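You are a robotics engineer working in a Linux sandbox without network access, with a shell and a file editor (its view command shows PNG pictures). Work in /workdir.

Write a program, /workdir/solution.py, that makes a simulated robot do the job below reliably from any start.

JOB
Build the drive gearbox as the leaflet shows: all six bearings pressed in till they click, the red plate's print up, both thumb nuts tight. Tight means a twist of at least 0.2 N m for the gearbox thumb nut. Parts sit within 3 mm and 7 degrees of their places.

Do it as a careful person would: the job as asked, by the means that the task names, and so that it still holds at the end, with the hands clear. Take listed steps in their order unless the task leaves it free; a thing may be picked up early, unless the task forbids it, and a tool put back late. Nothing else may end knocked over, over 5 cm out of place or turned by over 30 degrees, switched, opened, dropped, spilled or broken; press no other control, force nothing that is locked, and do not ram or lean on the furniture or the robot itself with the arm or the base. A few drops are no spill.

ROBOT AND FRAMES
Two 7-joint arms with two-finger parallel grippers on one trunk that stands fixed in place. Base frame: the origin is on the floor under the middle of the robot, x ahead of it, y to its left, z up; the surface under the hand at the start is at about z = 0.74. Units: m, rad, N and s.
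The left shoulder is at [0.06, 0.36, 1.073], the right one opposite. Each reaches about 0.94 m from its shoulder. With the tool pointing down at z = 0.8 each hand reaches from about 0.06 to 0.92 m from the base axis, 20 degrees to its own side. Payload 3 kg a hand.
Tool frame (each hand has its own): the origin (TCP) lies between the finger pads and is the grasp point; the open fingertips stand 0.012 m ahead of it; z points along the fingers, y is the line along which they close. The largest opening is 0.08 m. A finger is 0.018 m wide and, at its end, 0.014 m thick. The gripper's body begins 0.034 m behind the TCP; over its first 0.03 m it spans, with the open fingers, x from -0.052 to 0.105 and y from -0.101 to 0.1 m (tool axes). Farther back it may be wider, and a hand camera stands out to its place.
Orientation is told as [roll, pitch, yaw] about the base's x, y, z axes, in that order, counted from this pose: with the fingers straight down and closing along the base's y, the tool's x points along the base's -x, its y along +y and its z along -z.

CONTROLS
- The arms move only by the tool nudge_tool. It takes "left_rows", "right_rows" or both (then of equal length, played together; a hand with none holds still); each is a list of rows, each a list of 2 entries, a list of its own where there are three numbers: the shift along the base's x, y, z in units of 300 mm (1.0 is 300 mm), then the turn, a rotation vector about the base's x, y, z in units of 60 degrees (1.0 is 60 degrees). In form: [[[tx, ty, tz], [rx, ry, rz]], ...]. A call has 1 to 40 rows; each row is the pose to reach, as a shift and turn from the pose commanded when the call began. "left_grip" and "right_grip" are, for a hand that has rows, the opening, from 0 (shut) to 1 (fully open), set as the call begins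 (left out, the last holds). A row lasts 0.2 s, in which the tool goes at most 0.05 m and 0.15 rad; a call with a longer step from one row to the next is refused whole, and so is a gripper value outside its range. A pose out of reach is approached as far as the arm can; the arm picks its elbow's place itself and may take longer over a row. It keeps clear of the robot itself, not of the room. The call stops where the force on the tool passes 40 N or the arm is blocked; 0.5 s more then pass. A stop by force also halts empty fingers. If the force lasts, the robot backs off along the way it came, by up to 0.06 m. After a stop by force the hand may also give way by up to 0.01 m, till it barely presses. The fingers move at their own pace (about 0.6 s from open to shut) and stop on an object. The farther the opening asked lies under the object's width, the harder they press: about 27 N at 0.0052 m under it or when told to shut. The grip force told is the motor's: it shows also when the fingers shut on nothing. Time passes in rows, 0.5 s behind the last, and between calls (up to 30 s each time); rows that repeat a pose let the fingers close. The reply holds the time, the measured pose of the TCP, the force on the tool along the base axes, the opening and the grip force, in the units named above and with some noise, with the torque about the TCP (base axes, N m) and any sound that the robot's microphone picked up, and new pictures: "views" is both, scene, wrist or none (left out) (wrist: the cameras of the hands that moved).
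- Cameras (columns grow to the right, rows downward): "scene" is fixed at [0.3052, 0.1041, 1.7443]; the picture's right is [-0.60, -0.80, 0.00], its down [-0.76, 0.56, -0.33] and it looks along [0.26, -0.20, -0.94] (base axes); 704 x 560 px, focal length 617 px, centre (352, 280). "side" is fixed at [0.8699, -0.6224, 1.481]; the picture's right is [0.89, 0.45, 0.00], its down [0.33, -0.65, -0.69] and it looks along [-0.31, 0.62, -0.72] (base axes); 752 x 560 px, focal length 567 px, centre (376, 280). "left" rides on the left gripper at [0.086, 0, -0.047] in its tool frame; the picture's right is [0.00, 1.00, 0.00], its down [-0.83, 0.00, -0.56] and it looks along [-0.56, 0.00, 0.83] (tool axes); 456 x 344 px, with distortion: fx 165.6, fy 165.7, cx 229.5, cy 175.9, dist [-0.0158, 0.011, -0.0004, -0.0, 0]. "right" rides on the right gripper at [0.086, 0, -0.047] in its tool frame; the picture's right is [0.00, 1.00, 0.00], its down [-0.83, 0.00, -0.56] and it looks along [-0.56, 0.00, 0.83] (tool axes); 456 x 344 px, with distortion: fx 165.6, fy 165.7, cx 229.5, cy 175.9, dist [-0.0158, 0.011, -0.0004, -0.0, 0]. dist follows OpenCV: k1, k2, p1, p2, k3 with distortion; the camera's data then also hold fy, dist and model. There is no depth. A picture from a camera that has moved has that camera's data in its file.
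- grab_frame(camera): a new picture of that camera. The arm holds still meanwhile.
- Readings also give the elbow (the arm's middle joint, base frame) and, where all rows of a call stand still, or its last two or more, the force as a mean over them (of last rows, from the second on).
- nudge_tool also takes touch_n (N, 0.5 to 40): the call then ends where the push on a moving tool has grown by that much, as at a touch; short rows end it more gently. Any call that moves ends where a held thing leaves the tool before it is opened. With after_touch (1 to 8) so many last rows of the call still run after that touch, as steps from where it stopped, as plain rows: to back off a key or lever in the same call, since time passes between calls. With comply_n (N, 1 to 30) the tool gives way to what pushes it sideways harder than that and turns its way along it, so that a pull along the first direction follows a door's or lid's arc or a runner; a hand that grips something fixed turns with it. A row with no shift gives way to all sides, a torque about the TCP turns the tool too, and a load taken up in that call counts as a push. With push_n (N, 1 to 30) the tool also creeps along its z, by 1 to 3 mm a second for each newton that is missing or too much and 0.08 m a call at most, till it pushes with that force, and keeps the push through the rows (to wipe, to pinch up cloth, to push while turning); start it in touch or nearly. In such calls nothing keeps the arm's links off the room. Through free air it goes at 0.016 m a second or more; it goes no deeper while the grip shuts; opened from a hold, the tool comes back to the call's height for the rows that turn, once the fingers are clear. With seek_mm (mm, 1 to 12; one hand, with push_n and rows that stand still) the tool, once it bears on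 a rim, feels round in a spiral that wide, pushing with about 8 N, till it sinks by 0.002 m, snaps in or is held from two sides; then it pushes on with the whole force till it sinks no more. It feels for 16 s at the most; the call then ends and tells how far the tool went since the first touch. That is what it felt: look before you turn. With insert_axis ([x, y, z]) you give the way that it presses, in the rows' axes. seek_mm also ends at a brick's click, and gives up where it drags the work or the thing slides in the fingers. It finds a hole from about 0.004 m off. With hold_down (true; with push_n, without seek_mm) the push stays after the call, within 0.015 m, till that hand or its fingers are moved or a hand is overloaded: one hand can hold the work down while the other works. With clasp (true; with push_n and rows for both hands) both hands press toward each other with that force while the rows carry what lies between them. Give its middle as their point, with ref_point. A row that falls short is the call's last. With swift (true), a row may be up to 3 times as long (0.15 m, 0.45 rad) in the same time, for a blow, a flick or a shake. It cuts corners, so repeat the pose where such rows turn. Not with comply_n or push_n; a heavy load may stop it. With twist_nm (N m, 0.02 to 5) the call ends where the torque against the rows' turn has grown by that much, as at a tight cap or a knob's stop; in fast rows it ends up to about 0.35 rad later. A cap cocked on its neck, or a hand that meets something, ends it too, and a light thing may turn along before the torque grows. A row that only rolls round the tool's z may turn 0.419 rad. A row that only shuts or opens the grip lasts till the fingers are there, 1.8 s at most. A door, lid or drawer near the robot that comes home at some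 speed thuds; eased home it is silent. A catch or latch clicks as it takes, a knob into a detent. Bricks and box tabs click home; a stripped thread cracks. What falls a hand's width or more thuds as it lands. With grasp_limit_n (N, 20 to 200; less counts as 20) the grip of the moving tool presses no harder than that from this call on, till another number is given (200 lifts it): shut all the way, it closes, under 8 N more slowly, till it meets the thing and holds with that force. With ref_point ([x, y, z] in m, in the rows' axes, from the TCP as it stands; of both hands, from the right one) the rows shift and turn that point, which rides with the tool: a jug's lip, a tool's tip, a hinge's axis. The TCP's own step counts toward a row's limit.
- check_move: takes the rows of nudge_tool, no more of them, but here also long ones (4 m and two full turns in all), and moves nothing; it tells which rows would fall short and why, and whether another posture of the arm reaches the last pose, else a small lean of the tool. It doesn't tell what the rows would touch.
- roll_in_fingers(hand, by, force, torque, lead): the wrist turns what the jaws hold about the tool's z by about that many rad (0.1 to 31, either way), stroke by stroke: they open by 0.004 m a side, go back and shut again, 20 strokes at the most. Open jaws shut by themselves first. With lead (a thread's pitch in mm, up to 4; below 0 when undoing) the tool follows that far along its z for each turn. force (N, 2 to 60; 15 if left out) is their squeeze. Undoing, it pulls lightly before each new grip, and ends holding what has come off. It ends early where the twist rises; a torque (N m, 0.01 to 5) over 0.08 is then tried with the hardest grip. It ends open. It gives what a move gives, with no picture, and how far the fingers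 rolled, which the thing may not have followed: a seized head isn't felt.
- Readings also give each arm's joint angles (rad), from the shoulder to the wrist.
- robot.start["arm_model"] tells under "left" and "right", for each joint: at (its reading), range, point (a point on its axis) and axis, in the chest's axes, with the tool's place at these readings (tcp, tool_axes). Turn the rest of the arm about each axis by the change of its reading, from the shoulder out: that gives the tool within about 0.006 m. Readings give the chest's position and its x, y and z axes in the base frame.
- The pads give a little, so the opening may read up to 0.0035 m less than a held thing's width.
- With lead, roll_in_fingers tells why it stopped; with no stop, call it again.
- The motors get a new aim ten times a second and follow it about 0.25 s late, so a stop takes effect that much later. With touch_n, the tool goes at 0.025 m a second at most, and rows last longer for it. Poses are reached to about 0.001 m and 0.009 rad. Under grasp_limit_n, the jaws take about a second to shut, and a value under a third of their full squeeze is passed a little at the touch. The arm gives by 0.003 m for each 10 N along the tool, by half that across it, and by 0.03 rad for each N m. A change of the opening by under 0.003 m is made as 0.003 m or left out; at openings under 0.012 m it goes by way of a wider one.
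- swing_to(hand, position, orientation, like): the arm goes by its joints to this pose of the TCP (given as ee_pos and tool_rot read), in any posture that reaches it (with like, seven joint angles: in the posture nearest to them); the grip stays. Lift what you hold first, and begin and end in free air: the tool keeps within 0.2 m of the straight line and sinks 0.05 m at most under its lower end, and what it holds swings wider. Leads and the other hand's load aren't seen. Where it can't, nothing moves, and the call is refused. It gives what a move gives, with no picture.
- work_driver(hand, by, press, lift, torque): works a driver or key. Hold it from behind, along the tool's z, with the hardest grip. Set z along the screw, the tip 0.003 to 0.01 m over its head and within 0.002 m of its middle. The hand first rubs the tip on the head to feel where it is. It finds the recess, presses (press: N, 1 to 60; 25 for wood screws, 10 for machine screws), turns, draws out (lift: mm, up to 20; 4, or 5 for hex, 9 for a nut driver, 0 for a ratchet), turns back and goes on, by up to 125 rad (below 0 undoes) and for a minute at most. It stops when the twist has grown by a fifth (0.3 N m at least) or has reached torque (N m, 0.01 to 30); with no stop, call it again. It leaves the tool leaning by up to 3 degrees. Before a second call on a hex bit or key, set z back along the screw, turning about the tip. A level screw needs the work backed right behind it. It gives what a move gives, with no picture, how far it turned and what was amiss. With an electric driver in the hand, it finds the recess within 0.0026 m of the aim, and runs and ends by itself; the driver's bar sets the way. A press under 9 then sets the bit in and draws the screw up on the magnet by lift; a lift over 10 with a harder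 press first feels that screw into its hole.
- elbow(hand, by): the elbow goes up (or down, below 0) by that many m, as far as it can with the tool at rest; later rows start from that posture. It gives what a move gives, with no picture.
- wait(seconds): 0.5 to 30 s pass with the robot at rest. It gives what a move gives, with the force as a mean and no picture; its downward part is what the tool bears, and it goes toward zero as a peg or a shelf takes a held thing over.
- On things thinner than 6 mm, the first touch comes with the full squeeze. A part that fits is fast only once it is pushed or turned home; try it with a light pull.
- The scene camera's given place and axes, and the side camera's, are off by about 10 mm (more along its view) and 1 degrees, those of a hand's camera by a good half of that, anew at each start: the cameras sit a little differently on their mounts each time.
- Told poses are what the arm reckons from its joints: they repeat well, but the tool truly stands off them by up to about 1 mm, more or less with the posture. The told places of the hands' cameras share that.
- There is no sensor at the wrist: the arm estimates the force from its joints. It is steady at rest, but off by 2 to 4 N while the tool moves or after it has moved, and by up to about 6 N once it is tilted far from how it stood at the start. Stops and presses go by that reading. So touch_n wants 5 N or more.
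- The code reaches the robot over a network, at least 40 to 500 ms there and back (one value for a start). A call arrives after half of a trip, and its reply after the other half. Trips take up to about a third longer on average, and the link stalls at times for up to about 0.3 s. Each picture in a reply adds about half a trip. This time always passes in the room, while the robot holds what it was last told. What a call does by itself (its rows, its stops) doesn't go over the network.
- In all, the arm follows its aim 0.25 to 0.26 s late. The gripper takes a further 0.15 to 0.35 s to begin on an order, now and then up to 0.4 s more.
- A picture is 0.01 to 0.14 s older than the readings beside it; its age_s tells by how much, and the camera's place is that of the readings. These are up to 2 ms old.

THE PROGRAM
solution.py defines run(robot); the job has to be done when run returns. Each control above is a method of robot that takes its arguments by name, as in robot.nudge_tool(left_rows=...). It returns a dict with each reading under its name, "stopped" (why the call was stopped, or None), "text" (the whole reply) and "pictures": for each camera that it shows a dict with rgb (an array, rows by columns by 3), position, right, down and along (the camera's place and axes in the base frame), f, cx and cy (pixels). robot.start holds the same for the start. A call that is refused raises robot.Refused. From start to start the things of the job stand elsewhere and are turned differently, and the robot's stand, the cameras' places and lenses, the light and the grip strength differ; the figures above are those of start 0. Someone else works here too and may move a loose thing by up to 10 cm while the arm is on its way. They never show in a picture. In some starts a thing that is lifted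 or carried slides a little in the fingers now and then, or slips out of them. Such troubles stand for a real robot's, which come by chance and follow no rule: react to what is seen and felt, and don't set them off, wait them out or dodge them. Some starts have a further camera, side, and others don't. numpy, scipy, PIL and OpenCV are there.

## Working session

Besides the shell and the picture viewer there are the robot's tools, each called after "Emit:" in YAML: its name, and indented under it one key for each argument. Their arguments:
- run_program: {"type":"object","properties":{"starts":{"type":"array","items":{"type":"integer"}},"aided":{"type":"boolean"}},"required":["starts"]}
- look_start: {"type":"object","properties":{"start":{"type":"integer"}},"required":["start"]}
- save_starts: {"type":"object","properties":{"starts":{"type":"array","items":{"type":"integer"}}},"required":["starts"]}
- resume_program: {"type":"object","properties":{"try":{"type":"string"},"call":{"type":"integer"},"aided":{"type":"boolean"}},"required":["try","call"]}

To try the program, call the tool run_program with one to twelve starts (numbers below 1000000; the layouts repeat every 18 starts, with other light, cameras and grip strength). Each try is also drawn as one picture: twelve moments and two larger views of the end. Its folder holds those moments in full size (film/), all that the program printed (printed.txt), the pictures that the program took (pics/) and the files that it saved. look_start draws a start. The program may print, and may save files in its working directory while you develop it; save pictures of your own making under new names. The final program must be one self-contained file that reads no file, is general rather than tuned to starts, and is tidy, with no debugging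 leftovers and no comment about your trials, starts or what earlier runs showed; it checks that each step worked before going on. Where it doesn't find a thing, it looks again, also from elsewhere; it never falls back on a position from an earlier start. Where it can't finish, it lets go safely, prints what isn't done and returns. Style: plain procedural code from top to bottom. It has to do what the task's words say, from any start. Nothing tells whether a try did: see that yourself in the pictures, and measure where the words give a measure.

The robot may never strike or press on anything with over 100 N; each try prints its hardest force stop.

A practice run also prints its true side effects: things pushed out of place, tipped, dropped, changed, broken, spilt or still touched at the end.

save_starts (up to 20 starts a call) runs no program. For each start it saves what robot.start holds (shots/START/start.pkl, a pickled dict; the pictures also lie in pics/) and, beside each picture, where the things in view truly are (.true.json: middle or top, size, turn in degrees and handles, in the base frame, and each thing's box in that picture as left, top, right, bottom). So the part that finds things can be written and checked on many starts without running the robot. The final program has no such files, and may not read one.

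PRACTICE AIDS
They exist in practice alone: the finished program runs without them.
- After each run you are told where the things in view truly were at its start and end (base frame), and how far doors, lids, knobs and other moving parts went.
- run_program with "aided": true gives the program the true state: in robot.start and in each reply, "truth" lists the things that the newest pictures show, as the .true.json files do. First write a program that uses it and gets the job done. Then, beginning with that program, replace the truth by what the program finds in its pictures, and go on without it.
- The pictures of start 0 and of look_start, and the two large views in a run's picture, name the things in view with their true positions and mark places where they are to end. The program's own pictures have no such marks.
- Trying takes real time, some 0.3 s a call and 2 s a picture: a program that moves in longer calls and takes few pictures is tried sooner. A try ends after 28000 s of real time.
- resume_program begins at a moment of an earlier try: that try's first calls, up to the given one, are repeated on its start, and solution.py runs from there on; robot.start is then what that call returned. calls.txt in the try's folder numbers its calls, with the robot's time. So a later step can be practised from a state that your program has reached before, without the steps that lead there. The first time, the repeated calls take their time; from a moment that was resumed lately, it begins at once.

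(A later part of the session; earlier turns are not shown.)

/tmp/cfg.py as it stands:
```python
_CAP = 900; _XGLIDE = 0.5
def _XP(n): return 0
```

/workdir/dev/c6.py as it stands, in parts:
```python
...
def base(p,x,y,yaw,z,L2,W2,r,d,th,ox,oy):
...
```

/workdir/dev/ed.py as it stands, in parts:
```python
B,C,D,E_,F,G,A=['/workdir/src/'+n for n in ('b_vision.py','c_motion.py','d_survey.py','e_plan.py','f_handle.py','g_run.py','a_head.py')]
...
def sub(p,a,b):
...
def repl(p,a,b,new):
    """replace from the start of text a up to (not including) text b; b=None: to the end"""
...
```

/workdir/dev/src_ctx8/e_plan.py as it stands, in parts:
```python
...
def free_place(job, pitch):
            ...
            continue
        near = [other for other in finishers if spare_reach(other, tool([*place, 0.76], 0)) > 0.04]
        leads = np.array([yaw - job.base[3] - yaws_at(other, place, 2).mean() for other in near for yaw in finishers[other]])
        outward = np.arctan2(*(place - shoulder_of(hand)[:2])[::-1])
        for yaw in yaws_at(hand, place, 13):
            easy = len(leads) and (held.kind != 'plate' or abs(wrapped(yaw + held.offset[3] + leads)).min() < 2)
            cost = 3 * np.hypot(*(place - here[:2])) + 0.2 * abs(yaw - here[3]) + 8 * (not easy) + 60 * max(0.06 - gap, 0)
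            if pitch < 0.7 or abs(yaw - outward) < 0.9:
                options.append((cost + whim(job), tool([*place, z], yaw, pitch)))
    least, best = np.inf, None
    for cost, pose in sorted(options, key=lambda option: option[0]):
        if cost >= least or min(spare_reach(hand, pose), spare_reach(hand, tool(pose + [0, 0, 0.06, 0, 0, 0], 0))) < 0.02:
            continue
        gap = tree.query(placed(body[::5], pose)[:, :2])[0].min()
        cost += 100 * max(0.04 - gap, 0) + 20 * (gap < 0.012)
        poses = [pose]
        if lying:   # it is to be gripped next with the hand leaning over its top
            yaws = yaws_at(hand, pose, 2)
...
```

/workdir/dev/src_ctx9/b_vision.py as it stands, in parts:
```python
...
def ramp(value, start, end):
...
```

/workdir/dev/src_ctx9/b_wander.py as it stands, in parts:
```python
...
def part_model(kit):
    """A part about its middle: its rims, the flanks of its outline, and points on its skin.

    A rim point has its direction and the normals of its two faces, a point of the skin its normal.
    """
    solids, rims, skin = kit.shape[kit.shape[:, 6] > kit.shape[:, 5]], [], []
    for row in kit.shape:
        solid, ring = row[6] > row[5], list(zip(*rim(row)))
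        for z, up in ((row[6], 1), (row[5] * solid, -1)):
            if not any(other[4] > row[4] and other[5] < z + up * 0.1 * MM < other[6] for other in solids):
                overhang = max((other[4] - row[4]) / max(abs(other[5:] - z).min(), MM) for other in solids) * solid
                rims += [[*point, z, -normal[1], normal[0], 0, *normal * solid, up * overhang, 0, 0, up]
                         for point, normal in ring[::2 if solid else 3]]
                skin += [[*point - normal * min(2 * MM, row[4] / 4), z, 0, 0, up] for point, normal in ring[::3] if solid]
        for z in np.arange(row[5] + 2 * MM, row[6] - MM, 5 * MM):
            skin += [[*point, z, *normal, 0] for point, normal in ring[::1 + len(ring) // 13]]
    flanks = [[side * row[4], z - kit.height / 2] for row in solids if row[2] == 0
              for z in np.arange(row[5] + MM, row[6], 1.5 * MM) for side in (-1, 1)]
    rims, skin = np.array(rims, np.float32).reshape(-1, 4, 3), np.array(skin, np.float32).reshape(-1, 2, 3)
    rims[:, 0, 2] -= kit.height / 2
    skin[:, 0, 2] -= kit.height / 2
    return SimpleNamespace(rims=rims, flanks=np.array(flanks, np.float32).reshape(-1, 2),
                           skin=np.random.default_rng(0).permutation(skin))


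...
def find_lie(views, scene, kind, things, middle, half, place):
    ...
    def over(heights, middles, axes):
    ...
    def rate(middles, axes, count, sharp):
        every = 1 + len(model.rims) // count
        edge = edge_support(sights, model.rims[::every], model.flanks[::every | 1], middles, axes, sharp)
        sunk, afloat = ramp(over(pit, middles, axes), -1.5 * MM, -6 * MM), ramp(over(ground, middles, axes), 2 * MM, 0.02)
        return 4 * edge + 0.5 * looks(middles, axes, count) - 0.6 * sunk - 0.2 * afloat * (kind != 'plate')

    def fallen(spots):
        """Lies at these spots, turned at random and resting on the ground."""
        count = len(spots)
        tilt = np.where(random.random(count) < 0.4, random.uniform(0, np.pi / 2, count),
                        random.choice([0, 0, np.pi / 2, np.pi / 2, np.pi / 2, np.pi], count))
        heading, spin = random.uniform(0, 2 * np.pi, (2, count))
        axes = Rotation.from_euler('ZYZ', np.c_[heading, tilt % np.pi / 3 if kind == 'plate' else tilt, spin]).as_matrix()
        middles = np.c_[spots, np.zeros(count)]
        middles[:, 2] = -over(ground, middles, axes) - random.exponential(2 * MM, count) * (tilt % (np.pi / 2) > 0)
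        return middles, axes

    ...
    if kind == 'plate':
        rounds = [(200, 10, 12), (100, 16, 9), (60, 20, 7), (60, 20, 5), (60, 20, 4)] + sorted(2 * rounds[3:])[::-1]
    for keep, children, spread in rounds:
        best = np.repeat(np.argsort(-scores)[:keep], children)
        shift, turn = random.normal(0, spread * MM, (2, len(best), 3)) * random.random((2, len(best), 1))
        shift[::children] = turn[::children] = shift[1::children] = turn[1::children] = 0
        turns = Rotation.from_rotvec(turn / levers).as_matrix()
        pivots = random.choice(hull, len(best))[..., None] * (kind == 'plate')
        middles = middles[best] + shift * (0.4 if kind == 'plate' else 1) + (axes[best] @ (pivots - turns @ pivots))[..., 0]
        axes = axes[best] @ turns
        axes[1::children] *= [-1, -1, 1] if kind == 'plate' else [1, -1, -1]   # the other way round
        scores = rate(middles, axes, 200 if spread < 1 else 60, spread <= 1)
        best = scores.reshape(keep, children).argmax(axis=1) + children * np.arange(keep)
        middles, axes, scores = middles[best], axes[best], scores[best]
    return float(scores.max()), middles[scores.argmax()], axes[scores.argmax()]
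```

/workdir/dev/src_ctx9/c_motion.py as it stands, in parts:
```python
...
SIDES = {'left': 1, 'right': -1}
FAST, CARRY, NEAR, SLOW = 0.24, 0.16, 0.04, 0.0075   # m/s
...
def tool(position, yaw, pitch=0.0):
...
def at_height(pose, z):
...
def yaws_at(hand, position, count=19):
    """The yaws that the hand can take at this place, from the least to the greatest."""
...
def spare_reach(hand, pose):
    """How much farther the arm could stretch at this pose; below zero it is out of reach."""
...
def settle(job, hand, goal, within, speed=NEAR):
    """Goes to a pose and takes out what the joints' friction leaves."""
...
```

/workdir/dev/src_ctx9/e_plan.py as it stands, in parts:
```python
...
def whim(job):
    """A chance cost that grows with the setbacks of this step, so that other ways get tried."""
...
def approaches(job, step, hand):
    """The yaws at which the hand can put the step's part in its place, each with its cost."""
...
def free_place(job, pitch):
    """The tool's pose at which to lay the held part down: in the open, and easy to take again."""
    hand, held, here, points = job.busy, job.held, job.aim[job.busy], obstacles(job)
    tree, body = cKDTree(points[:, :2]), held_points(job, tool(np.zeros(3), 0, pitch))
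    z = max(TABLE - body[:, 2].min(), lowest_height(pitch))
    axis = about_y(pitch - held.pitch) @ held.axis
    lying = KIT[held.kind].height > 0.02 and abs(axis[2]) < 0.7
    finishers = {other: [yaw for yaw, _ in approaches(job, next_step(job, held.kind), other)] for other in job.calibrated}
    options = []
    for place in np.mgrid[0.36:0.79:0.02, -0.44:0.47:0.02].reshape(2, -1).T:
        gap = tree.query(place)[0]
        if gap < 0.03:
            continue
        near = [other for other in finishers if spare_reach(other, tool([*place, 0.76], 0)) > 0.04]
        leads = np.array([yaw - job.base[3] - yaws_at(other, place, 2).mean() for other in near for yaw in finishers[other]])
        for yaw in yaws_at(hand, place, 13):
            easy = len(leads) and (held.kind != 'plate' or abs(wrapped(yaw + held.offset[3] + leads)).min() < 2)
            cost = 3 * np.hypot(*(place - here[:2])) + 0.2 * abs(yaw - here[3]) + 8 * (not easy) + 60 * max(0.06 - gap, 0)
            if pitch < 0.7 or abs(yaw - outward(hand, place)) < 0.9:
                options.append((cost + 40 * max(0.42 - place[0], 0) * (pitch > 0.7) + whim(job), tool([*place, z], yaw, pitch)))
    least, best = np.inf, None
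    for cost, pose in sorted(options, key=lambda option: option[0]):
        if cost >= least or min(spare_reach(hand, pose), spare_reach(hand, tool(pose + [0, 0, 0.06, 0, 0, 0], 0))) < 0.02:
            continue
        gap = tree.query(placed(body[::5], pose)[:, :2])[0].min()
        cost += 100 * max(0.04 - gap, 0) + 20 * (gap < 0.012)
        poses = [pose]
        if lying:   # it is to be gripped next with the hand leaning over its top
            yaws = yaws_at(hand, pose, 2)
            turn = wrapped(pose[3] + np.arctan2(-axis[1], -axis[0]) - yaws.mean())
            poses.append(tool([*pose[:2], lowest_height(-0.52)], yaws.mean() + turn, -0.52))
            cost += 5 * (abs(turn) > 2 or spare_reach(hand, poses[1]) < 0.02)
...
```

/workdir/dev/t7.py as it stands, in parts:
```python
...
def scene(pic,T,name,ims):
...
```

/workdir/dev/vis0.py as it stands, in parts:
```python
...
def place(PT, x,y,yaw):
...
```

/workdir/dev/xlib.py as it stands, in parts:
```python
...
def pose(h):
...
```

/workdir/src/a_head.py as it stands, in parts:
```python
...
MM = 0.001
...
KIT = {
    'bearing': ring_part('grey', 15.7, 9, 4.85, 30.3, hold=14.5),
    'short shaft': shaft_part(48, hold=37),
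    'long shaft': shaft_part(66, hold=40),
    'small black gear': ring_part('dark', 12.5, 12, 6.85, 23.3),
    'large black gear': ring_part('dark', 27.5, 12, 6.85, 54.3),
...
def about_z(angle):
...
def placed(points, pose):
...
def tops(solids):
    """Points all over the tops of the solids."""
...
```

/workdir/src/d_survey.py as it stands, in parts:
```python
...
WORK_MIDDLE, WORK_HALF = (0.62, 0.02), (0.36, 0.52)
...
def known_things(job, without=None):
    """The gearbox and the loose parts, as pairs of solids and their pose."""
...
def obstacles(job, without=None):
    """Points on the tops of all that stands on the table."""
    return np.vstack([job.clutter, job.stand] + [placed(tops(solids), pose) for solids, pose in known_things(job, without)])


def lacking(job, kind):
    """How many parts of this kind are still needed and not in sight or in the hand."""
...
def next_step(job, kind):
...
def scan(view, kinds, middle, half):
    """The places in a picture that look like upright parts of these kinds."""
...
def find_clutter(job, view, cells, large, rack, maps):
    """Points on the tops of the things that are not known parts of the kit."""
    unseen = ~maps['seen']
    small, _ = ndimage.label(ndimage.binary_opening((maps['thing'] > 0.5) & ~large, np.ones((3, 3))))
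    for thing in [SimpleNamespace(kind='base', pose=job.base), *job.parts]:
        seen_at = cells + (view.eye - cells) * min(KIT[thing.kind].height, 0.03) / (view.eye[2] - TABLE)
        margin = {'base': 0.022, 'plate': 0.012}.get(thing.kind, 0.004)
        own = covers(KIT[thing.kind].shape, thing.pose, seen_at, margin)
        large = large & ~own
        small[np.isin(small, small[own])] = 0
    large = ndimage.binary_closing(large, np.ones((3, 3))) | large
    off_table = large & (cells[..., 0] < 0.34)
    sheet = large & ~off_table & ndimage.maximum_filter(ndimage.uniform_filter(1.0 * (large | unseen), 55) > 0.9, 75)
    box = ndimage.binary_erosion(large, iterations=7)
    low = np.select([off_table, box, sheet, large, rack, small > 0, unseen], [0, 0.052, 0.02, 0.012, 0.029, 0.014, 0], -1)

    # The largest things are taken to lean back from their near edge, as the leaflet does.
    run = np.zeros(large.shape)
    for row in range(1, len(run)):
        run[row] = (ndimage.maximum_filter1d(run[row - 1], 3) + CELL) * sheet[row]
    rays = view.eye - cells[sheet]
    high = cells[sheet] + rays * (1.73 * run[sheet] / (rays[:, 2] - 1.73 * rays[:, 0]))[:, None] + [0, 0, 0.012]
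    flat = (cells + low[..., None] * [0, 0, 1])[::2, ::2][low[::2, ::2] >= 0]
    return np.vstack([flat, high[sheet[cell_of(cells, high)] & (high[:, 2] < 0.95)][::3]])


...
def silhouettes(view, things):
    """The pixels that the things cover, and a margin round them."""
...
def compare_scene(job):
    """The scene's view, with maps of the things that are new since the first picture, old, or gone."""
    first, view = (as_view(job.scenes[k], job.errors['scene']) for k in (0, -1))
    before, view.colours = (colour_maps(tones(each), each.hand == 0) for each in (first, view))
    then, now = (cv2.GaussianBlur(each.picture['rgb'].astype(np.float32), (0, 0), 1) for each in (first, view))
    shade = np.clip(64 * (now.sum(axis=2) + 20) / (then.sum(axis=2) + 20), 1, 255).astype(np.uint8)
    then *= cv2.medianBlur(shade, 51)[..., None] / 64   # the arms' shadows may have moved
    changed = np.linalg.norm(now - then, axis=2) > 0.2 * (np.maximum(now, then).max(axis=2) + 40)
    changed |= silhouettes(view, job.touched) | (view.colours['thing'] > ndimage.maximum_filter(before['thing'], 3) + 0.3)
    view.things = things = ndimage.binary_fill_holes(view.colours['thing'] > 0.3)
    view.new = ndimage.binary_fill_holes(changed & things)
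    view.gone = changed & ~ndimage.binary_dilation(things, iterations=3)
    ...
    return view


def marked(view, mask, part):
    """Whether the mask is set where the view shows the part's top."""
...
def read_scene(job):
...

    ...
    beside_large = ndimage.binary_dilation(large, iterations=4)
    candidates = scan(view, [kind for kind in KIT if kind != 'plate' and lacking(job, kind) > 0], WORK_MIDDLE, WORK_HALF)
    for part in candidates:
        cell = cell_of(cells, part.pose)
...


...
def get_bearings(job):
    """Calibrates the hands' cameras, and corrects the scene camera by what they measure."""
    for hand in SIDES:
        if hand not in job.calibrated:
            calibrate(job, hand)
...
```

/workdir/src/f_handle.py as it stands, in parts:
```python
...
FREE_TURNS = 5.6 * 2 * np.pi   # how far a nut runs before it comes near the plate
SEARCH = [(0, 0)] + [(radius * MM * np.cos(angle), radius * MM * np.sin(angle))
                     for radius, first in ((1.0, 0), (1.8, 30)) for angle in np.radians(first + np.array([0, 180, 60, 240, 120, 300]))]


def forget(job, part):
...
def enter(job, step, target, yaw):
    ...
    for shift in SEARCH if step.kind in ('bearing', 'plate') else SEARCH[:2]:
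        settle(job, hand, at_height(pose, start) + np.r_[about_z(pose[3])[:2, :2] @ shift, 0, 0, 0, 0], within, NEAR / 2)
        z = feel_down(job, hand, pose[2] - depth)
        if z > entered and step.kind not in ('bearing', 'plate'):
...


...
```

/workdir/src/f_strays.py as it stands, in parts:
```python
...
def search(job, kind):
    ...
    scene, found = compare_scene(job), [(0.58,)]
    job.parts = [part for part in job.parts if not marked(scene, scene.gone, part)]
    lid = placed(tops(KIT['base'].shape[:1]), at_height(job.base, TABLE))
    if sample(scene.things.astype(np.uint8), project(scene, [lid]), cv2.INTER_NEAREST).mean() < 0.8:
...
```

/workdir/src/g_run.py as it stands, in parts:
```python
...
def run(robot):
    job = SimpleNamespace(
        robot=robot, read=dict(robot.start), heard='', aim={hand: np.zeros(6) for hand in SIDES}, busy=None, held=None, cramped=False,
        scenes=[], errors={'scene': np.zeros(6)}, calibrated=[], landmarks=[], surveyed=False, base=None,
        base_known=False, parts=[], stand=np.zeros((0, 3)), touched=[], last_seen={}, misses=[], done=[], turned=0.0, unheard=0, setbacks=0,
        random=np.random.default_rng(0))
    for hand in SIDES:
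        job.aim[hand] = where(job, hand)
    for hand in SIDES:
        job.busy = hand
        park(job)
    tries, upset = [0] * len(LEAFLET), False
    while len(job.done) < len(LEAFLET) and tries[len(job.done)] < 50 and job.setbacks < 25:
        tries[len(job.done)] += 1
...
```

```bash
cd /workdir; cat > /tmp/e2.py <<'E'
exec(open('/workdir/dev/ed.py').read())
W='/workdir/src/b_wander.py'; S='/workdir/src/f_strays.py'
sub(S,"""    job.parts = [part for part in job.parts if not marked(scene, scene.gone, part)]
""","""    for part in job.parts:
        if marked(scene, scene.gone, part):
            forget(job, part)
""")
sub(W,"""                skin += [[*point - normal * min(2 * MM, row[4] / 4), z, 0, 0, up] for point, normal in ring[::3] if solid]
""","""                inset = min(2 * MM, row[4] / 4)
                skin += [[*point - normal * inset, z, 0, 0, up] for point, normal in ring[::3] if solid]
""")
sub(W,"""        sunk, afloat = ramp(over(pit, middles, axes), -1.5 * MM, -6 * MM), ramp(over(ground, middles, axes), 2 * MM, 0.02)
""","""        sunk = ramp(over(pit, middles, axes), -1.5 * MM, -6 * MM)
        afloat = ramp(over(ground, middles, axes), 2 * MM, 0.02)
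""")
sub(W,"""        axes = Rotation.from_euler('ZYZ', np.c_[heading, tilt % np.pi / 3 if kind == 'plate' else tilt, spin]).as_matrix()
""","""        angles = np.c_[heading, tilt % np.pi / 3 if kind == 'plate' else tilt, spin]
        axes = Rotation.from_euler('ZYZ', angles).as_matrix()
""")
sub(W,"""        middles = middles[best] + shift * (0.4 if kind == 'plate' else 1) + (axes[best] @ (pivots - turns @ pivots))[..., 0]
""","""        shift *= 0.4 if kind == 'plate' else 1
        middles = middles[best] + shift + (axes[best] @ (pivots - turns @ pivots))[..., 0]
""")
sub(D,"""    return np.vstack([job.clutter, job.stand] + [placed(tops(solids), pose) for solids, pose in known_things(job, without)])
""","""    known = [placed(tops(solids), pose) for solids, pose in known_things(job, without)]
    return np.vstack([job.clutter, job.stand, *known])
""")
sub(D,"""    low = np.select([off_table, box, sheet, large, rack, small > 0, unseen], [0, 0.052, 0.02, 0.012, 0.029, 0.014, 0], -1)
""","""    low = np.select([off_table, box, sheet, large, rack, small > 0, unseen],
                    [0, 0.052, 0.02, 0.012, 0.029, 0.014, 0], -1)
""")
sub(D,"""    changed |= silhouettes(view, job.touched) | (view.colours['thing'] > ndimage.maximum_filter(before['thing'], 3) + 0.3)
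""","""    changed |= view.colours['thing'] > ndimage.maximum_filter(before['thing'], 3) + 0.3
    changed |= silhouettes(view, job.touched)
""")
sub(D,"""    candidates = scan(view, [kind for kind in KIT if kind != 'plate' and lacking(job, kind) > 0], WORK_MIDDLE, WORK_HALF)
""","""    kinds = [kind for kind in KIT if kind != 'plate' and lacking(job, kind) > 0]
    candidates = scan(view, kinds, WORK_MIDDLE, WORK_HALF)
""")
sub(E_,"""    finishers = {other: [yaw for yaw, _ in approaches(job, next_step(job, held.kind), other)] for other in job.calibrated}
""","""    step = next_step(job, held.kind)
    finishers = {other: [yaw for yaw, _ in approaches(job, step, other)] for other in job.calibrated}
""")
sub(E_,"""        leads = np.array([yaw - job.base[3] - yaws_at(other, place, 2).mean() for other in near for yaw in finishers[other]])
""","""        leads = np.array([yaw - job.base[3] - yaws_at(other, place, 2).mean()
                          for other in near for yaw in finishers[other]])
""")
sub(E_,"""            cost = 3 * np.hypot(*(place - here[:2])) + 0.2 * abs(yaw - here[3]) + 8 * (not easy) + 60 * max(0.06 - gap, 0)
""","""            cost = (3 * np.hypot(*(place - here[:2])) + 0.2 * abs(yaw - here[3]) + 8 * (not easy)
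                    + 60 * max(0.06 - gap, 0) + 40 * max(0.42 - place[0], 0) * (pitch > 0.7))
""")
sub(E_,"""                options.append((cost + 40 * max(0.42 - place[0], 0) * (pitch > 0.7) + whim(job), tool([*place, z], yaw, pitch)))
""","""                options.append((cost + whim(job), tool([*place, z], yaw, pitch)))
""")
sub(E_,"""        if cost >= least or min(spare_reach(hand, pose), spare_reach(hand, tool(pose + [0, 0, 0.06, 0, 0, 0], 0))) < 0.02:
""","""        overhead = tool(pose[:3] + [0, 0, 0.06], 0)
        if cost >= least or min(spare_reach(hand, pose), spare_reach(hand, overhead)) < 0.02:
""")
sub(F,"""SEARCH = [(0, 0)] + [(radius * MM * np.cos(angle), radius * MM * np.sin(angle))
                     for radius, first in ((1.0, 0), (1.8, 30)) for angle in np.radians(first + np.array([0, 180, 60, 240, 120, 300]))]
""","""SEARCH = [(0, 0)] + [(radius * MM * np.cos(angle), radius * MM * np.sin(angle))
                     for radius, first in ((1.0, 0), (1.8, 30))
                     for angle in np.radians(first + np.array([0, 180, 60, 240, 120, 300]))]
""")
sub(F,"""        settle(job, hand, at_height(pose, start) + np.r_[about_z(pose[3])[:2, :2] @ shift, 0, 0, 0, 0], within, NEAR / 2)
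""","""        aside = np.r_[about_z(pose[3])[:2, :2] @ shift, 0, 0, 0, 0]
        settle(job, hand, at_height(pose, start) + aside, within, NEAR / 2)
""")
repl(G,"    job = SimpleNamespace(","    for hand in SIDES:\n        job.aim[hand] = where","""    job = SimpleNamespace(
        # the robot: its readings, the poses last ordered, the hand at work and what that holds
        robot=robot, read=dict(robot.start), heard='', aim={hand: np.zeros(6) for hand in SIDES},
        busy=None, held=None, cramped=False,
        # the cameras
        scenes=[], errors={'scene': np.zeros(6)}, calibrated=[], landmarks=[],
        # the table
        surveyed=False, base=None, base_known=False, parts=[], stand=np.zeros((0, 3)), clutter=np.zeros((0, 3)),
        touched=[], last_seen={}, misses=[],
        # the work
        done=[], turned=0.0, unheard=0, setbacks=0, random=np.random.default_rng(0))
""")
E
python /tmp/e2.py; awk 'length>120{print FILENAME":"FNR": "$0}' src/*.py; cat src/b_vision.py; cat build.sh
```

```text
# ---------------------------------------------------------------- seeing

def as_view(picture, error=np.zeros(6)):
    """A picture with its camera's pose, corrected by a shift and a turn in the camera's axes."""
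    u, _, vt = np.linalg.svd(np.array([picture['right'], picture['down'], picture['along']], float).T)
    axes = u @ vt
    return SimpleNamespace(picture=picture, eye=np.array(picture['position']) + axes @ error[:3],
                           axes=axes @ Rotation.from_rotvec(error[3:]).as_matrix(), tones=None, edges=None,
                           hand=np.zeros(picture['rgb'].shape[:2], np.uint8))


def project(view, points):
    picture = view.picture
    local = (np.asarray(points) - view.eye) @ view.axes
    depth = np.maximum(local[..., 2], MM)
    x, y = local[..., 0] / depth, local[..., 1] / depth
    k1, k2, p1, p2, k3 = picture.get('dist', (0, 0, 0, 0, 0))
    r2 = np.minimum(x * x + y * y, 4)
    radial = 1 + r2 * (k1 + r2 * (k2 + r2 * k3))
    x, y = (x * radial + 2 * p1 * x * y + p2 * (r2 + 2 * x * x),
            y * radial + 2 * p2 * x * y + p1 * (r2 + 2 * y * y))
    return np.stack([picture['f'] * x + picture['cx'], picture.get('fy', picture['f']) * y + picture['cy']], -1)


def in_picture(view, pixels, margin=2):
    rows, columns = view.picture['rgb'].shape[:2]
    return np.all((pixels >= margin) & (pixels <= [columns - 1 - margin, rows - 1 - margin]), axis=-1)


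def sample(image, pixels, method=cv2.INTER_LINEAR):
    return cv2.remap(image, pixels.astype(np.float32), None, method, borderMode=cv2.BORDER_REPLICATE)


def ramp(value, start, end):
    return np.clip((value - start) / (end - start), 0, 1)


def tones(view):
    """Log brightness, blueness and greenness of each pixel, less those of the table's wood."""
    if view.tones is None:
        log = np.log(cv2.GaussianBlur(view.picture['rgb'].astype(np.float32), (0, 0), 0.7) + 8)
        red, green, blue = log[..., 0], log[..., 1], log[..., 2]
        image = np.dstack([log.mean(axis=2), blue - red, green - (red + blue) / 2])
        some = image[::3, ::3].reshape(-1, 3)
        wood = np.array([0, -0.62, 0.1])
        for spread in (0.3, 0.15, 0.1):
            near = np.hypot(some[:, 1] - wood[1], 3 * (some[:, 2] - wood[2])) < spread
            wood = np.median(some[near], axis=0) if near.any() else wood
        view.tones = (image - wood).astype(np.float32)
    return view.tones


def colour_maps(some_tones, seen):
    """How much each pixel is of each colour of the kit."""
    bright, blue, green = np.moveaxis(some_tones, 2, 0)
    wood = seen & (abs(blue) < 0.1) & (abs(green) < 0.05)
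    bright = bright - (np.median(bright[wood]) if wood.mean() > 0.1 else 0)
    maps = {'green': ramp(green, 0.15, 0.3) * ramp(blue, 0, 0.2),
            'red': ramp(green, -0.16, -0.28) * ramp(blue, -0.05, -0.2),
            'bronze': ramp(blue, -0.08, -0.2) * ramp(green, 0.04, 0.1)}
    maps['blue'] = ramp(blue, 0.58, 0.8) * (1 - maps['green'])
    coloured = np.max(list(maps.values()), axis=0)
    maps['grey'] = ramp(blue, 0.08, 0.3) * (1 - coloured)
    maps['dark'] = np.maximum(maps['grey'] * ramp(bright, -0.1, -0.35), ramp(bright, -0.7, -1.0) * (1 - coloured))
    maps['light'] = maps['grey'] * ramp(bright, -0.6, -0.3)
    maps['thing'] = np.max([coloured, maps['grey'], maps['dark']], axis=0)
    maps = {name: (image * seen).astype(np.float32) for name, image in maps.items()}
    return dict(maps, bright=bright.astype(np.float32), warmth=-blue, seen=seen)


def top_view(view, middle, half, z, step):
    """The level plane at height z round `middle`, as maps of each colour; rows run along x."""
    x, y = (middle[k] + step * np.arange(-round(half[k] / step), round(half[k] / step) + 1) for k in (0, 1))
    pixels = project(view, np.stack(np.broadcast_arrays(x[:, None], y[None, :], z), -1))
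    return dict(colour_maps(sample(tones(view), pixels), in_picture(view, pixels)), x=x, y=y)


def mean_over(image, mask):
    return cv2.filter2D(image, -1, (mask / mask.sum()).astype(np.float32), borderType=cv2.BORDER_REPLICATE)


def match_part(view, kind, middle, half, foot, step=MM):
    """How well an upright part of this kind fits at each place within `half` of `middle`."""
    part = KIT[kind]
    top = foot + part.height
    circles = []
    for row in part.shape[part.shape[:, 6] > part.shape[:, 5]]:
        for z in np.linspace(row[5], row[6], 8):
            scale = (view.eye[2] - top) / (view.eye[2] - foot - z)
            circles.append([*((np.array(middle[:2]) - view.eye[:2]) * (scale - 1)), row[4] * scale])
    circles = np.array(circles)
    margin = int((np.abs(circles[:, :2]).max() + part.radius + 6 * MM) / step) + 1
    x, y = np.mgrid[-margin:margin + 1, -margin:margin + 1] * step
    radius = np.hypot(x, y)
    off_body = np.min([np.hypot(x - c[0], y - c[1]) - c[2] for c in circles], axis=0)
    maps = top_view(view, middle, [half + margin * step] * 2, top, step)
    if 'shaft' in kind:
        shoulder = circles[15]
        off_shoulder = np.hypot(x - shoulder[0], y - shoulder[1]) - shoulder[2]
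        off_journal = np.min([np.hypot(x - c[0], y - c[1]) - c[2] for c in circles[16:]], axis=0)
        around = (off_body > 1.5 * MM) & (np.minimum(off_shoulder, off_journal) < 5 * MM)
        score = (0.6 * mean_over(maps['grey'], radius < 4 * MM)
                 + 0.4 * mean_over(maps['grey'], (off_shoulder < 0) & (off_journal > 0))
                 - mean_over(maps['thing'], around))
    else:
        face = (radius > part.bore + 0.5 * MM) & (radius < part.radius - MM)
        score = (mean_over(maps[part.colour], face)
                 - mean_over(maps['thing'], (off_body > 2 * MM) & (off_body < 5 * MM)))
        score -= 0.3 * (1 - mean_over(maps[part.colour], face & (radius > part.radius - 3 * MM)))
        if part.colour in ('grey', 'dark'):
            rings = (abs(radius - 7 * MM) < MM) | (abs(radius - 13.7 * MM) < MM)
            seal = mean_over(maps['bright'], rings) - mean_over(maps['bright'], abs(radius - 10.4 * MM) < MM)
            score *= ramp(seal, -0.05, 0.15) if kind == 'bearing' else 1
    inner = slice(margin, -margin)
    return score[inner, inner], maps['x'][inner], maps['y'][inner]


def edges(view):
    """Edge strength across each of eight directions, as eight pictures one under the other."""
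    if view.edges is None:
        rgb = cv2.GaussianBlur(view.picture['rgb'].astype(np.float32), (0, 0), 0.6) + 8
        colour = cv2.GaussianBlur(rgb, (0, 0), 1.5)
        colour /= np.linalg.norm(colour, axis=2, keepdims=True)
        level = cv2.GaussianBlur(np.linalg.norm(rgb, axis=2), (0, 0), 6)[..., None]
        slopes = []
        for dx, dy in ((1, 0), (0, 1)):
            slope = cv2.Sobel(rgb, -1, dx, dy, scale=1 / 8) / level
            slopes.append(3 * slope - 2 * colour * np.sum(slope * colour, axis=2, keepdims=True))
        xx, xy, yy = (np.sum(slopes[i] * slopes[j], axis=2) for i, j in ((0, 0), (0, 1), (1, 1)))
        layers = []
        for angle in np.arange(8) * np.pi / 8:
            c, s = float(np.cos(angle)), float(np.sin(angle))
            strength = np.sqrt(np.maximum(c * c * xx + 2 * c * s * xy + s * s * yy, 0))
            layers.append(strength / (strength + 0.12))
        view.edges = np.vstack(layers)
    return view.edges


def align(view, solids, pose, spread, others=shape()):
    """Moves the pose by up to `spread` till the edges of the solids lie on those of the picture.

    `others` are solids in the same frame that only hide. Returns the pose and how much stronger
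    the edges are on the contours than just beside them.
    """
    pose, spread = np.array(pose, float), np.array(spread, float)
    rows = view.picture['rgb'].shape[0]
    free = np.flatnonzero(spread)
    for coarse in (True, False):
        eye = (view.eye - pose[:3]) @ about_z(pose[3])
        points, tangents = contours(solids, eye)
        pixels = project(view, placed(points, pose))
        keep = in_picture(view, pixels, 6) & ~hidden(points, eye, np.vstack([solids, others]))
        keep &= sample(view.hand, pixels[None])[0] == 0
        if keep.sum() < 12:
            return pose, 0.0
        points, tangents, pixels = points[keep], tangents[keep], pixels[keep]
        along = project(view, placed(points + 1e-4 * tangents, pose)) - pixels
        across = np.arctan2(along[:, 0], -along[:, 1])
        layer = np.c_[np.zeros(len(points)), np.round(across * 8 / np.pi) % 8 * rows]
        rates = np.array([(project(view, placed(points, pose + 1e-5 * np.eye(4)[k])) - pixels) / 1e-5 for k in free])
        pixel_step = 1 / np.percentile(np.linalg.norm(rates, axis=2), 90, axis=1)
        move = np.zeros(len(free))
        for step, counts in ([(1.0, np.minimum(np.ceil(spread[free] / pixel_step), 14))] if coarse else
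                             [(size, [2] * len(free)) for size in (0.6, 0.25, 0.1)]):
            ranges = [np.arange(-n, n + 1) * step * size for n, size in zip(counts, pixel_step)]
            tries = move + np.stack(np.meshgrid(*ranges), -1).reshape(-1, len(free))
            method = cv2.INTER_LINEAR if coarse else cv2.INTER_CUBIC
            scores = [sample(edges(view), np.clip(pixels + np.tensordot(some, rates, 1), 0, [1e4, rows - 1]) + layer,
                             method).mean(axis=1) for some in np.array_split(tries, 1 + len(tries) // 2000)]
            move = tries[np.concatenate(scores).argmax()]
        pose[free] += move
    offsets = np.array([0, -3, 3])[:, None, None] * np.c_[np.cos(across), np.sin(across)]
    on, *beside = sample(edges(view), pixels + np.tensordot(move, rates, 1) + offsets + layer).mean(axis=1)
    return pose, float(on - np.mean(beside))


def find_part(view, kind, guess, within):
    """The pose of an upright part of this kind near the guess, and its score by colour and edges."""
    score, x, y = match_part(view, kind, guess, within, guess[2])
    i, j = np.unravel_index(score.argmax(), score.shape)
    # A glint spoils a gear's colour, but not its edges.
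    glint = 'gear' in kind and score[i, j] < 0.55
    start, spread = (guess[:2], 6 * MM) if glint else ((x[i], y[j]), 1.5 * MM)
    pose, contrast = align(view, KIT[kind].shape, [*start, guess[2], 0], [spread, spread, 0, 0])
    return pose, 9 * contrast if glint else float(score[i, j]) + 2 * contrast


def match_outline(image, step, outline, holes=False, margin=0):
    """The cell and the angle at which an outline best covers a map's high values, and its score."""
    reach = int((np.hypot(*outline[2:4]) + outline[4] + 11 * MM) / step) + 1
    x, y = np.mgrid[-reach:reach + 1, -reach:reach + 1] * step
    matches = []
    for angle in np.radians(np.arange(0, 180, 3)):
        u, v = x * np.cos(angle) + y * np.sin(angle), y * np.cos(angle) - x * np.sin(angle)
        off = outside(outline, u + outline[0], v)
        face = (off < -2 * MM) & ~(holes & (abs(u) < 60 * MM) & (abs(v) < 16 * MM))
        score = mean_over(image, face) - mean_over(image, (off > 4 * MM) & (off < 11 * MM))
        score = score[margin:len(score) - margin, margin:score.shape[1] - margin]
        matches.append((np.add(np.unravel_index(score.argmax(), score.shape), margin), angle, float(score.max())))
    return max(matches, key=lambda match: match[2])


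def find_slab(view, kind, guess, within, colours=()):
    """The pose of the base or the plate near the guess, and its score."""
    slab, step = KIT[kind], 2.5 * MM
    outline, margin = slab.shape[0], int(0.115 / step)
    maps = top_view(view, guess, [within + margin * step] * 2, guess[2] + slab.height, step)
    image = np.max([maps[colour] for colour in (slab.colour, *colours)], axis=0)
    (i, j), yaw, score = match_outline(image, step, outline, True, margin)
    middle = [maps['x'][i], maps['y'][j], guess[2]]
    fits = [align(view, slab.shape, [*placed([-outline[0], 0, 0], [*middle, turn]), turn],
                  [7 * MM, 7 * MM, 0, 0.06]) for turn in (yaw, yaw - np.pi)]
    return max(fits, key=lambda fit: fit[1])[0], score
#!/bin/sh
# build.sh            -> final program;  build.sh dev [extra.py] -> with logging
cd /workdir; cat src/*.py > solution.py
if [ "$1" = dev ]; then shift; cat "$@" dev/wrap.py >> solution.py; fi
python dev/names.py; wc -l solution.py
```

```bash
cd /workdir; echo "_CAP = 2600" > /tmp/cfg.py; ./build.sh dev /tmp/cfg.py
```

```text
unused globals []
long lines 0
1988 solution.py
```

Emit:
run_program:
  starts: [220,221,222,223,224,225]

```text
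start 220: the program ran to its end; ended at 1229 s after 657 calls; force stops 0; side effects: none; picture: runs/028_start220/film.png
truly, at the start (base frame, m): gearbox base middle [0.45, 0.088, 0.771], turned -9.0 degrees; front plate middle [0.751, 0.09, 0.757], turned -99.0 degrees; short gear shaft middle [0.585, 0.112, 0.764], turned -115.0 degrees; short gear shaft middle [0.629, 0.191, 0.764], turned -133.0 degrees; long gear shaft middle [0.65, 0.246, 0.78], turned -92.0 degrees; small black gear middle [0.462, 0.207, 0.746], turned -173.0 degrees; large black gear middle [0.576, -0.137, 0.746], turned 6.0 degrees; small bronze gear middle [0.587, -0.223, 0.746], turned -160.0 degrees; large bronze gear middle [0.702, -0.162, 0.746], turned 96.0 degrees; white spacer middle [0.727, -0.097, 0.747], turned -130.0 degrees; white spacer middle [0.672, -0.077, 0.747], turned 109.0 degrees; blue standoff middle [0.547, 0.345, 0.755], turned -118.0 degrees; blue standoff middle [0.667, 0.31, 0.755], turned 169.0 degrees; gearbox bearing middle [0.384, 0.246, 0.745], turned 179.0 degrees; gearbox bearing middle [0.62, -0.054, 0.745], turned 96.0 degrees; gearbox bearing middle [0.521, -0.044, 0.745], turned -59.0 degrees
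truly, at the end (base frame, m): gearbox base middle [0.45, 0.088, 0.771], turned -9.0 degrees; front plate middle [0.451, 0.088, 0.786], turned -9.0 degrees; short gear shaft middle [0.408, 0.094, 0.77], turned 79.0 degrees; short gear shaft middle [0.448, 0.088, 0.77], turned 140.0 degrees; long gear shaft middle [0.488, 0.082, 0.779], turned -67.0 degrees; small black gear middle [0.408, 0.094, 0.763], turned 78.0 degrees; large black gear middle [0.448, 0.088, 0.763], turned -42.0 degrees; small bronze gear middle [0.448, 0.088, 0.775], turned -158.0 degrees; large bronze gear middle [0.488, 0.082, 0.776], turned -67.0 degrees; white spacer middle [0.408, 0.094, 0.776], turned 18.0 degrees; white spacer middle [0.488, 0.083, 0.763], turned -66.0 degrees; blue standoff middle [0.371, 0.086, 0.769], turned 70.0 degrees; blue standoff middle [0.531, 0.09, 0.769], turned -12.0 degrees; gearbox bearing middle [0.448, 0.088, 0.788], turned 178.0 degrees; gearbox bearing middle [0.408, 0.094, 0.788], turned 20.0 degrees; gearbox bearing middle [0.408, 0.094, 0.752], turned 31.0 degrees

start 221: the program ran to its end; ended at 1361 s after 711 calls; force stops 0; side effects: none; picture: runs/028_start221/film.png
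truly, at the start (base frame, m): gearbox base middle [0.59, 0.065, 0.771], turned -90.0 degrees; front plate middle [0.747, 0.046, 0.757], turned -102.0 degrees; short gear shaft middle [0.635, 0.352, 0.764], turned -127.0 degrees; short gear shaft middle [0.434, 0.277, 0.764], turned -112.0 degrees; long gear shaft middle [0.744, 0.304, 0.78], turned -86.0 degrees; small black gear middle [0.796, -0.134, 0.746], turned 1.0 degrees; large black gear middle [0.382, -0.098, 0.746], turned -75.0 degrees; small bronze gear middle [0.762, -0.2, 0.746], turned 82.0 degrees; large bronze gear middle [0.635, -0.111, 0.746], turned 114.0 degrees; white spacer middle [0.525, -0.045, 0.747], turned 81.0 degrees; white spacer middle [0.49, -0.235, 0.747], turned -82.0 degrees; blue standoff middle [0.53, 0.121, 0.755], turned -131.0 degrees; blue standoff middle [0.526, 0.196, 0.755], turned -129.0 degrees; gearbox bearing middle [0.85, 0.346, 0.745], turned 6.0 degrees; gearbox bearing middle [0.468, -0.108, 0.745], turned -22.0 degrees; gearbox bearing middle [0.599, 0.238, 0.745], turned 32.0 degrees
truly, at the end (base frame, m): gearbox base middle [0.589, 0.065, 0.771], turned -90.0 degrees; front plate middle [0.59, 0.064, 0.786], turned -91.0 degrees; short gear shaft middle [0.59, 0.067, 0.77], turned -129.0 degrees; short gear shaft middle [0.59, 0.108, 0.77], turned -87.0 degrees; long gear shaft middle [0.589, 0.027, 0.779], turned -120.0 degrees; small black gear middle [0.59, 0.108, 0.763], turned 33.0 degrees; large black gear middle [0.59, 0.068, 0.763], turned -68.0 degrees; small bronze gear middle [0.59, 0.067, 0.775], turned -128.0 degrees; large bronze gear middle [0.589, 0.027, 0.776], turned 120.0 degrees; white spacer middle [0.59, 0.108, 0.776], turned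 153.0 degrees; white spacer middle [0.589, 0.027, 0.763], turned 120.0 degrees; blue standoff middle [0.603, -0.015, 0.769], turned 166.0 degrees; blue standoff middle [0.576, 0.143, 0.769], turned -121.0 degrees; gearbox bearing middle [0.589, 0.027, 0.788], turned -38.0 degrees; gearbox bearing middle [0.59, 0.108, 0.752], turned -18.0 degrees; gearbox bearing middle [0.589, 0.027, 0.752], turned 46.0 degrees

start 222: the program ran to its end; ended at 1145 s after 695 calls; force stops 0; side effects: none; picture: runs/028_start222/film.png
truly, at the start (base frame, m): gearbox base middle [0.499, -0.078, 0.771], turned 178.0 degrees; front plate middle [0.779, -0.105, 0.757], turned -89.0 degrees; short gear shaft middle [0.751, 0.066, 0.764], turned 160.0 degrees; short gear shaft middle [0.636, 0.241, 0.764], turned 63.0 degrees; long gear shaft middle [0.618, 0.123, 0.78], turned -102.0 degrees; small black gear middle [0.573, 0.059, 0.746], turned -42.0 degrees; large black gear middle [0.559, -0.347, 0.746], turned -26.0 degrees; small bronze gear middle [0.579, -0.178, 0.746], turned -52.0 degrees; large bronze gear middle [0.767, -0.343, 0.746], turned -4.0 degrees; white spacer middle [0.712, -0.178, 0.747], turned -82.0 degrees; white spacer middle [0.68, -0.095, 0.747], turned 112.0 degrees; blue standoff middle [0.796, 0.101, 0.755], turned -76.0 degrees; blue standoff middle [0.666, 0.044, 0.755], turned -89.0 degrees; gearbox bearing middle [0.644, -0.175, 0.745], turned -167.0 degrees; gearbox bearing middle [0.666, -0.007, 0.745], turned 78.0 degrees; gearbox bearing middle [0.386, -0.256, 0.745], turned 9.0 degrees
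truly, at the end (base frame, m): gearbox base middle [0.498, -0.077, 0.771], turned 178.0 degrees; front plate middle [0.497, -0.077, 0.786], turned 178.0 degrees; short gear shaft middle [0.541, -0.079, 0.77], turned 143.0 degrees; short gear shaft middle [0.501, -0.077, 0.77], turned 74.0 degrees; long gear shaft middle [0.46, -0.076, 0.779], turned 67.0 degrees; small black gear middle [0.541, -0.079, 0.763], turned 83.0 degrees; large black gear middle [0.501, -0.077, 0.763], turned -47.0 degrees; small bronze gear middle [0.501, -0.077, 0.775], turned -44.0 degrees; large bronze gear middle [0.46, -0.075, 0.776], turned 126.0 degrees; white spacer middle [0.46, -0.076, 0.763], turned 66.0 degrees; white spacer middle [0.541, -0.079, 0.776], turned -37.0 degrees; blue standoff middle [0.418, -0.088, 0.769], turned 121.0 degrees; blue standoff middle [0.577, -0.066, 0.769], turned 112.0 degrees; gearbox bearing middle [0.46, -0.076, 0.752], turned -6.0 degrees; gearbox bearing middle [0.541, -0.079, 0.752], turned 35.0 degrees; gearbox bearing middle [0.501, -0.077, 0.788], turned 5.0 degrees

start 223: the program ran to its end; ended at 1170 s after 667 calls; force stops 1, the hardest at 40 N; side effects: none; picture: runs/028_start223/film.png
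truly, at the start (base frame, m): gearbox base middle [0.546, 0.052, 0.771], turned -11.0 degrees; front plate middle [0.776, 0.005, 0.757], turned -84.0 degrees; short gear shaft middle [0.778, 0.148, 0.764], turned 37.0 degrees; short gear shaft middle [0.682, 0.156, 0.764], turned -160.0 degrees; long gear shaft middle [0.665, 0.236, 0.78], turned -92.0 degrees; small black gear middle [0.673, -0.249, 0.746], turned 102.0 degrees; large black gear middle [0.603, -0.13, 0.746], turned -143.0 degrees; small bronze gear middle [0.529, 0.181, 0.746], turned -2.0 degrees; large bronze gear middle [0.566, -0.241, 0.746], turned -151.0 degrees; white spacer middle [0.803, -0.193, 0.747], turned -83.0 degrees; white spacer middle [0.503, -0.068, 0.747], turned 152.0 degrees; blue standoff middle [0.407, 0.132, 0.755], turned 8.0 degrees; blue standoff middle [0.821, 0.313, 0.755], turned -101.0 degrees; gearbox bearing middle [0.671, 0.349, 0.745], turned -95.0 degrees; gearbox bearing middle [0.67, -0.041, 0.745], turned -89.0 degrees; gearbox bearing middle [0.711, 0.296, 0.745], turned 80.0 degrees
truly, at the end (base frame, m): gearbox base middle [0.545, 0.052, 0.771], turned -11.0 degrees; front plate middle [0.547, 0.051, 0.786], turned -11.0 degrees; short gear shaft middle [0.503, 0.06, 0.77], turned -112.0 degrees; short gear shaft middle [0.543, 0.052, 0.77], turned 158.0 degrees; long gear shaft middle [0.583, 0.044, 0.779], turned 76.0 degrees; small black gear middle [0.503, 0.06, 0.763], turned -112.0 degrees; large black gear middle [0.543, 0.052, 0.763], turned -142.0 degrees; small bronze gear middle [0.543, 0.052, 0.775], turned -22.0 degrees; large bronze gear middle [0.583, 0.044, 0.776], turned 16.0 degrees; white spacer middle [0.503, 0.06, 0.776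], turned 68.0 degrees; white spacer middle [0.583, 0.044, 0.763], turned 16.0 degrees; blue standoff middle [0.466, 0.053, 0.769], turned -162.0 degrees; blue standoff middle [0.626, 0.05, 0.769], turned -94.0 degrees; gearbox bearing middle [0.503, 0.06, 0.788], turned -162.0 degrees; gearbox bearing middle [0.543, 0.052, 0.752], turned -109.0 degrees; gearbox bearing middle [0.583, 0.044, 0.752], turned -149.0 degrees

start 224: the program ran to its end; ended at 1297 s after 655 calls; force stops 0; side effects: none; picture: runs/028_start224/film.png
truly, at the start (base frame, m): gearbox base middle [0.522, 0.066, 0.771], turned -66.0 degrees; front plate middle [0.82, 0.057, 0.757], turned -88.0 degrees; short gear shaft middle [0.618, 0.385, 0.764], turned 61.0 degrees; short gear shaft middle [0.738, 0.124, 0.764], turned -23.0 degrees; long gear shaft middle [0.727, 0.25, 0.78], turned -98.0 degrees; small black gear middle [0.735, -0.129, 0.746], turned 151.0 degrees; large black gear middle [0.62, -0.208, 0.746], turned 79.0 degrees; small bronze gear middle [0.615, -0.107, 0.746], turned 79.0 degrees; large bronze gear middle [0.508, -0.119, 0.746], turned -8.0 degrees; white spacer middle [0.818, -0.147, 0.747], turned 47.0 degrees; white spacer middle [0.747, -0.079, 0.747], turned 40.0 degrees; blue standoff middle [0.645, 0.001, 0.755], turned -150.0 degrees; blue standoff middle [0.637, 0.127, 0.755], turned -31.0 degrees; gearbox bearing middle [0.651, 0.173, 0.745], turned -11.0 degrees; gearbox bearing middle [0.715, 0.384, 0.745], turned -30.0 degrees; gearbox bearing middle [0.676, 0.078, 0.745], turned 118.0 degrees
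truly, at the end (base frame, m): gearbox base middle [0.522, 0.066, 0.771], turned -65.0 degrees; front plate middle [0.522, 0.065, 0.786], turned -65.0 degrees; short gear shaft middle [0.521, 0.068, 0.77], turned 11.0 degrees; short gear shaft middle [0.504, 0.105, 0.77], turned -157.0 degrees; long gear shaft middle [0.538, 0.031, 0.779], turned 2.0 degrees; small black gear middle [0.504, 0.104, 0.763], turned -157.0 degrees; large black gear middle [0.521, 0.068, 0.763], turned 71.0 degrees; small bronze gear middle [0.521, 0.068, 0.775], turned 71.0 degrees; large bronze gear middle [0.538, 0.031, 0.776], turned 2.0 degrees; white spacer middle [0.504, 0.104, 0.776], turned 83.0 degrees; white spacer middle [0.538, 0.031, 0.763], turned -118.0 degrees; blue standoff middle [0.568, -0.001, 0.769], turned 22.0 degrees; blue standoff middle [0.477, 0.13, 0.769], turned -19.0 degrees; gearbox bearing middle [0.538, 0.031, 0.752], turned 2.0 degrees; gearbox bearing middle [0.521, 0.068, 0.788], turned 72.0 degrees; gearbox bearing middle [0.504, 0.105, 0.752], turned -88.0 degrees

start 225: the program ran to its end; ended at 1197 s after 723 calls; force stops 0; side effects: none; picture: runs/028_start225/film.png
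truly, at the start (base frame, m): gearbox base middle [0.483, -0.242, 0.771], turned -3.0 degrees; front plate middle [0.764, -0.013, 0.757], turned -81.0 degrees; short gear shaft middle [0.57, 0.059, 0.764], turned -121.0 degrees; short gear shaft middle [0.628, 0.092, 0.764], turned -13.0 degrees; long gear shaft middle [0.65, 0.232, 0.78], turned -86.0 degrees; small black gear middle [0.54, 0.015, 0.746], turned -3.0 degrees; large black gear middle [0.389, -0.092, 0.746], turned -85.0 degrees; small bronze gear middle [0.446, 0.065, 0.746], turned -143.0 degrees; large bronze gear middle [0.709, -0.237, 0.746], turned 168.0 degrees; white spacer middle [0.528, -0.07, 0.747], turned -42.0 degrees; white spacer middle [0.614, -0.249, 0.747], turned 8.0 degrees; blue standoff middle [0.745, 0.145, 0.755], turned -92.0 degrees; blue standoff middle [0.597, -0.176, 0.755], turned -98.0 degrees; gearbox bearing middle [0.561, 0.156, 0.745], turned -103.0 degrees; gearbox bearing middle [0.614, 0.011, 0.745], turned -82.0 degrees; gearbox bearing middle [0.593, -0.071, 0.745], turned -164.0 degrees
truly, at the end (base frame, m): gearbox base middle [0.482, -0.241, 0.771], turned -3.0 degrees; front plate middle [0.483, -0.241, 0.786], turned -3.0 degrees; short gear shaft middle [0.48, -0.241, 0.77], turned -80.0 degrees; short gear shaft middle [0.439, -0.239, 0.77], turned 170.0 degrees; long gear shaft middle [0.52, -0.244, 0.779], turned 62.0 degrees; small black gear middle [0.439, -0.239, 0.763], turned -131.0 degrees; large black gear middle [0.48, -0.241, 0.763], turned -81.0 degrees; small bronze gear middle [0.48, -0.241, 0.775], turned -139.0 degrees; large bronze gear middle [0.52, -0.243, 0.776], turned 2.0 degrees; white spacer middle [0.52, -0.243, 0.763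], turned 122.0 degrees; white spacer middle [0.439, -0.239, 0.776], turned 49.0 degrees; blue standoff middle [0.562, -0.232, 0.769], turned -78.0 degrees; blue standoff middle [0.403, -0.251, 0.769], turned 56.0 degrees; gearbox bearing middle [0.439, -0.239, 0.788], turned -32.0 degrees; gearbox bearing middle [0.48, -0.241, 0.788], turned -78.0 degrees; gearbox bearing middle [0.479, -0.241, 0.752], turned 172.0 degrees
```

```bash
cd /workdir; for s in 220 221 222 223 224 225; do echo "== $s"; grep -c DONE runs/028_start$s/out.txt; grep -E "PRINT|LIE|Trace|CPU" runs/028_start$s/out.txt | cut -c1-170; done; cat dev/nut.sh
```

```text
== 220
20
1228.6  CPU 45
== 221
20
 373.0  PRINT Step 7: the small black gear is not between the fingers.
 400.4      LIE small black gear [814.9 -71.  746.5] tilt 177 head -123 score 1.09 []
1360.4  CPU 58
== 222
20
1145.3  CPU 47
== 223
20
1170.4  CPU 48
== 224
20
1297.0  CPU 49
== 225
20
 539.0  PRINT Step 13: no standoff where it was seen.
 559.3      LIE standoff [ 687.5 -124.6  747.5] tilt 94 head -79 score 1.17 []
 614.0      LIE standoff [476.6 -13.3 754.8] tilt 180 head 42 score 1.33 []
1197.2  CPU 56
#!/bin/sh
# per tighten call: torque(x100)/width pairs
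awk '/> tighten/{on=1; printf "\n%s %s: ", $1, $NF} /DONE|PRINT|PROBE/{on=0} on && / \. [lr] /{ match($0,/T-?[0-9.]+ w[0-9.]+/); split(substr($0,RSTART+1,RLENGTH-1),a," w"); s=$0; sub(/^[^[]*\[ */,"",s); split(s,b," +"); if (a[2]<28) printf "%d/%d ", a[1]*100, (a[2]*10)%100; else printf "[%d] ", a[1]*100 }' /workdir/runs/$1/out.txt; echo
```

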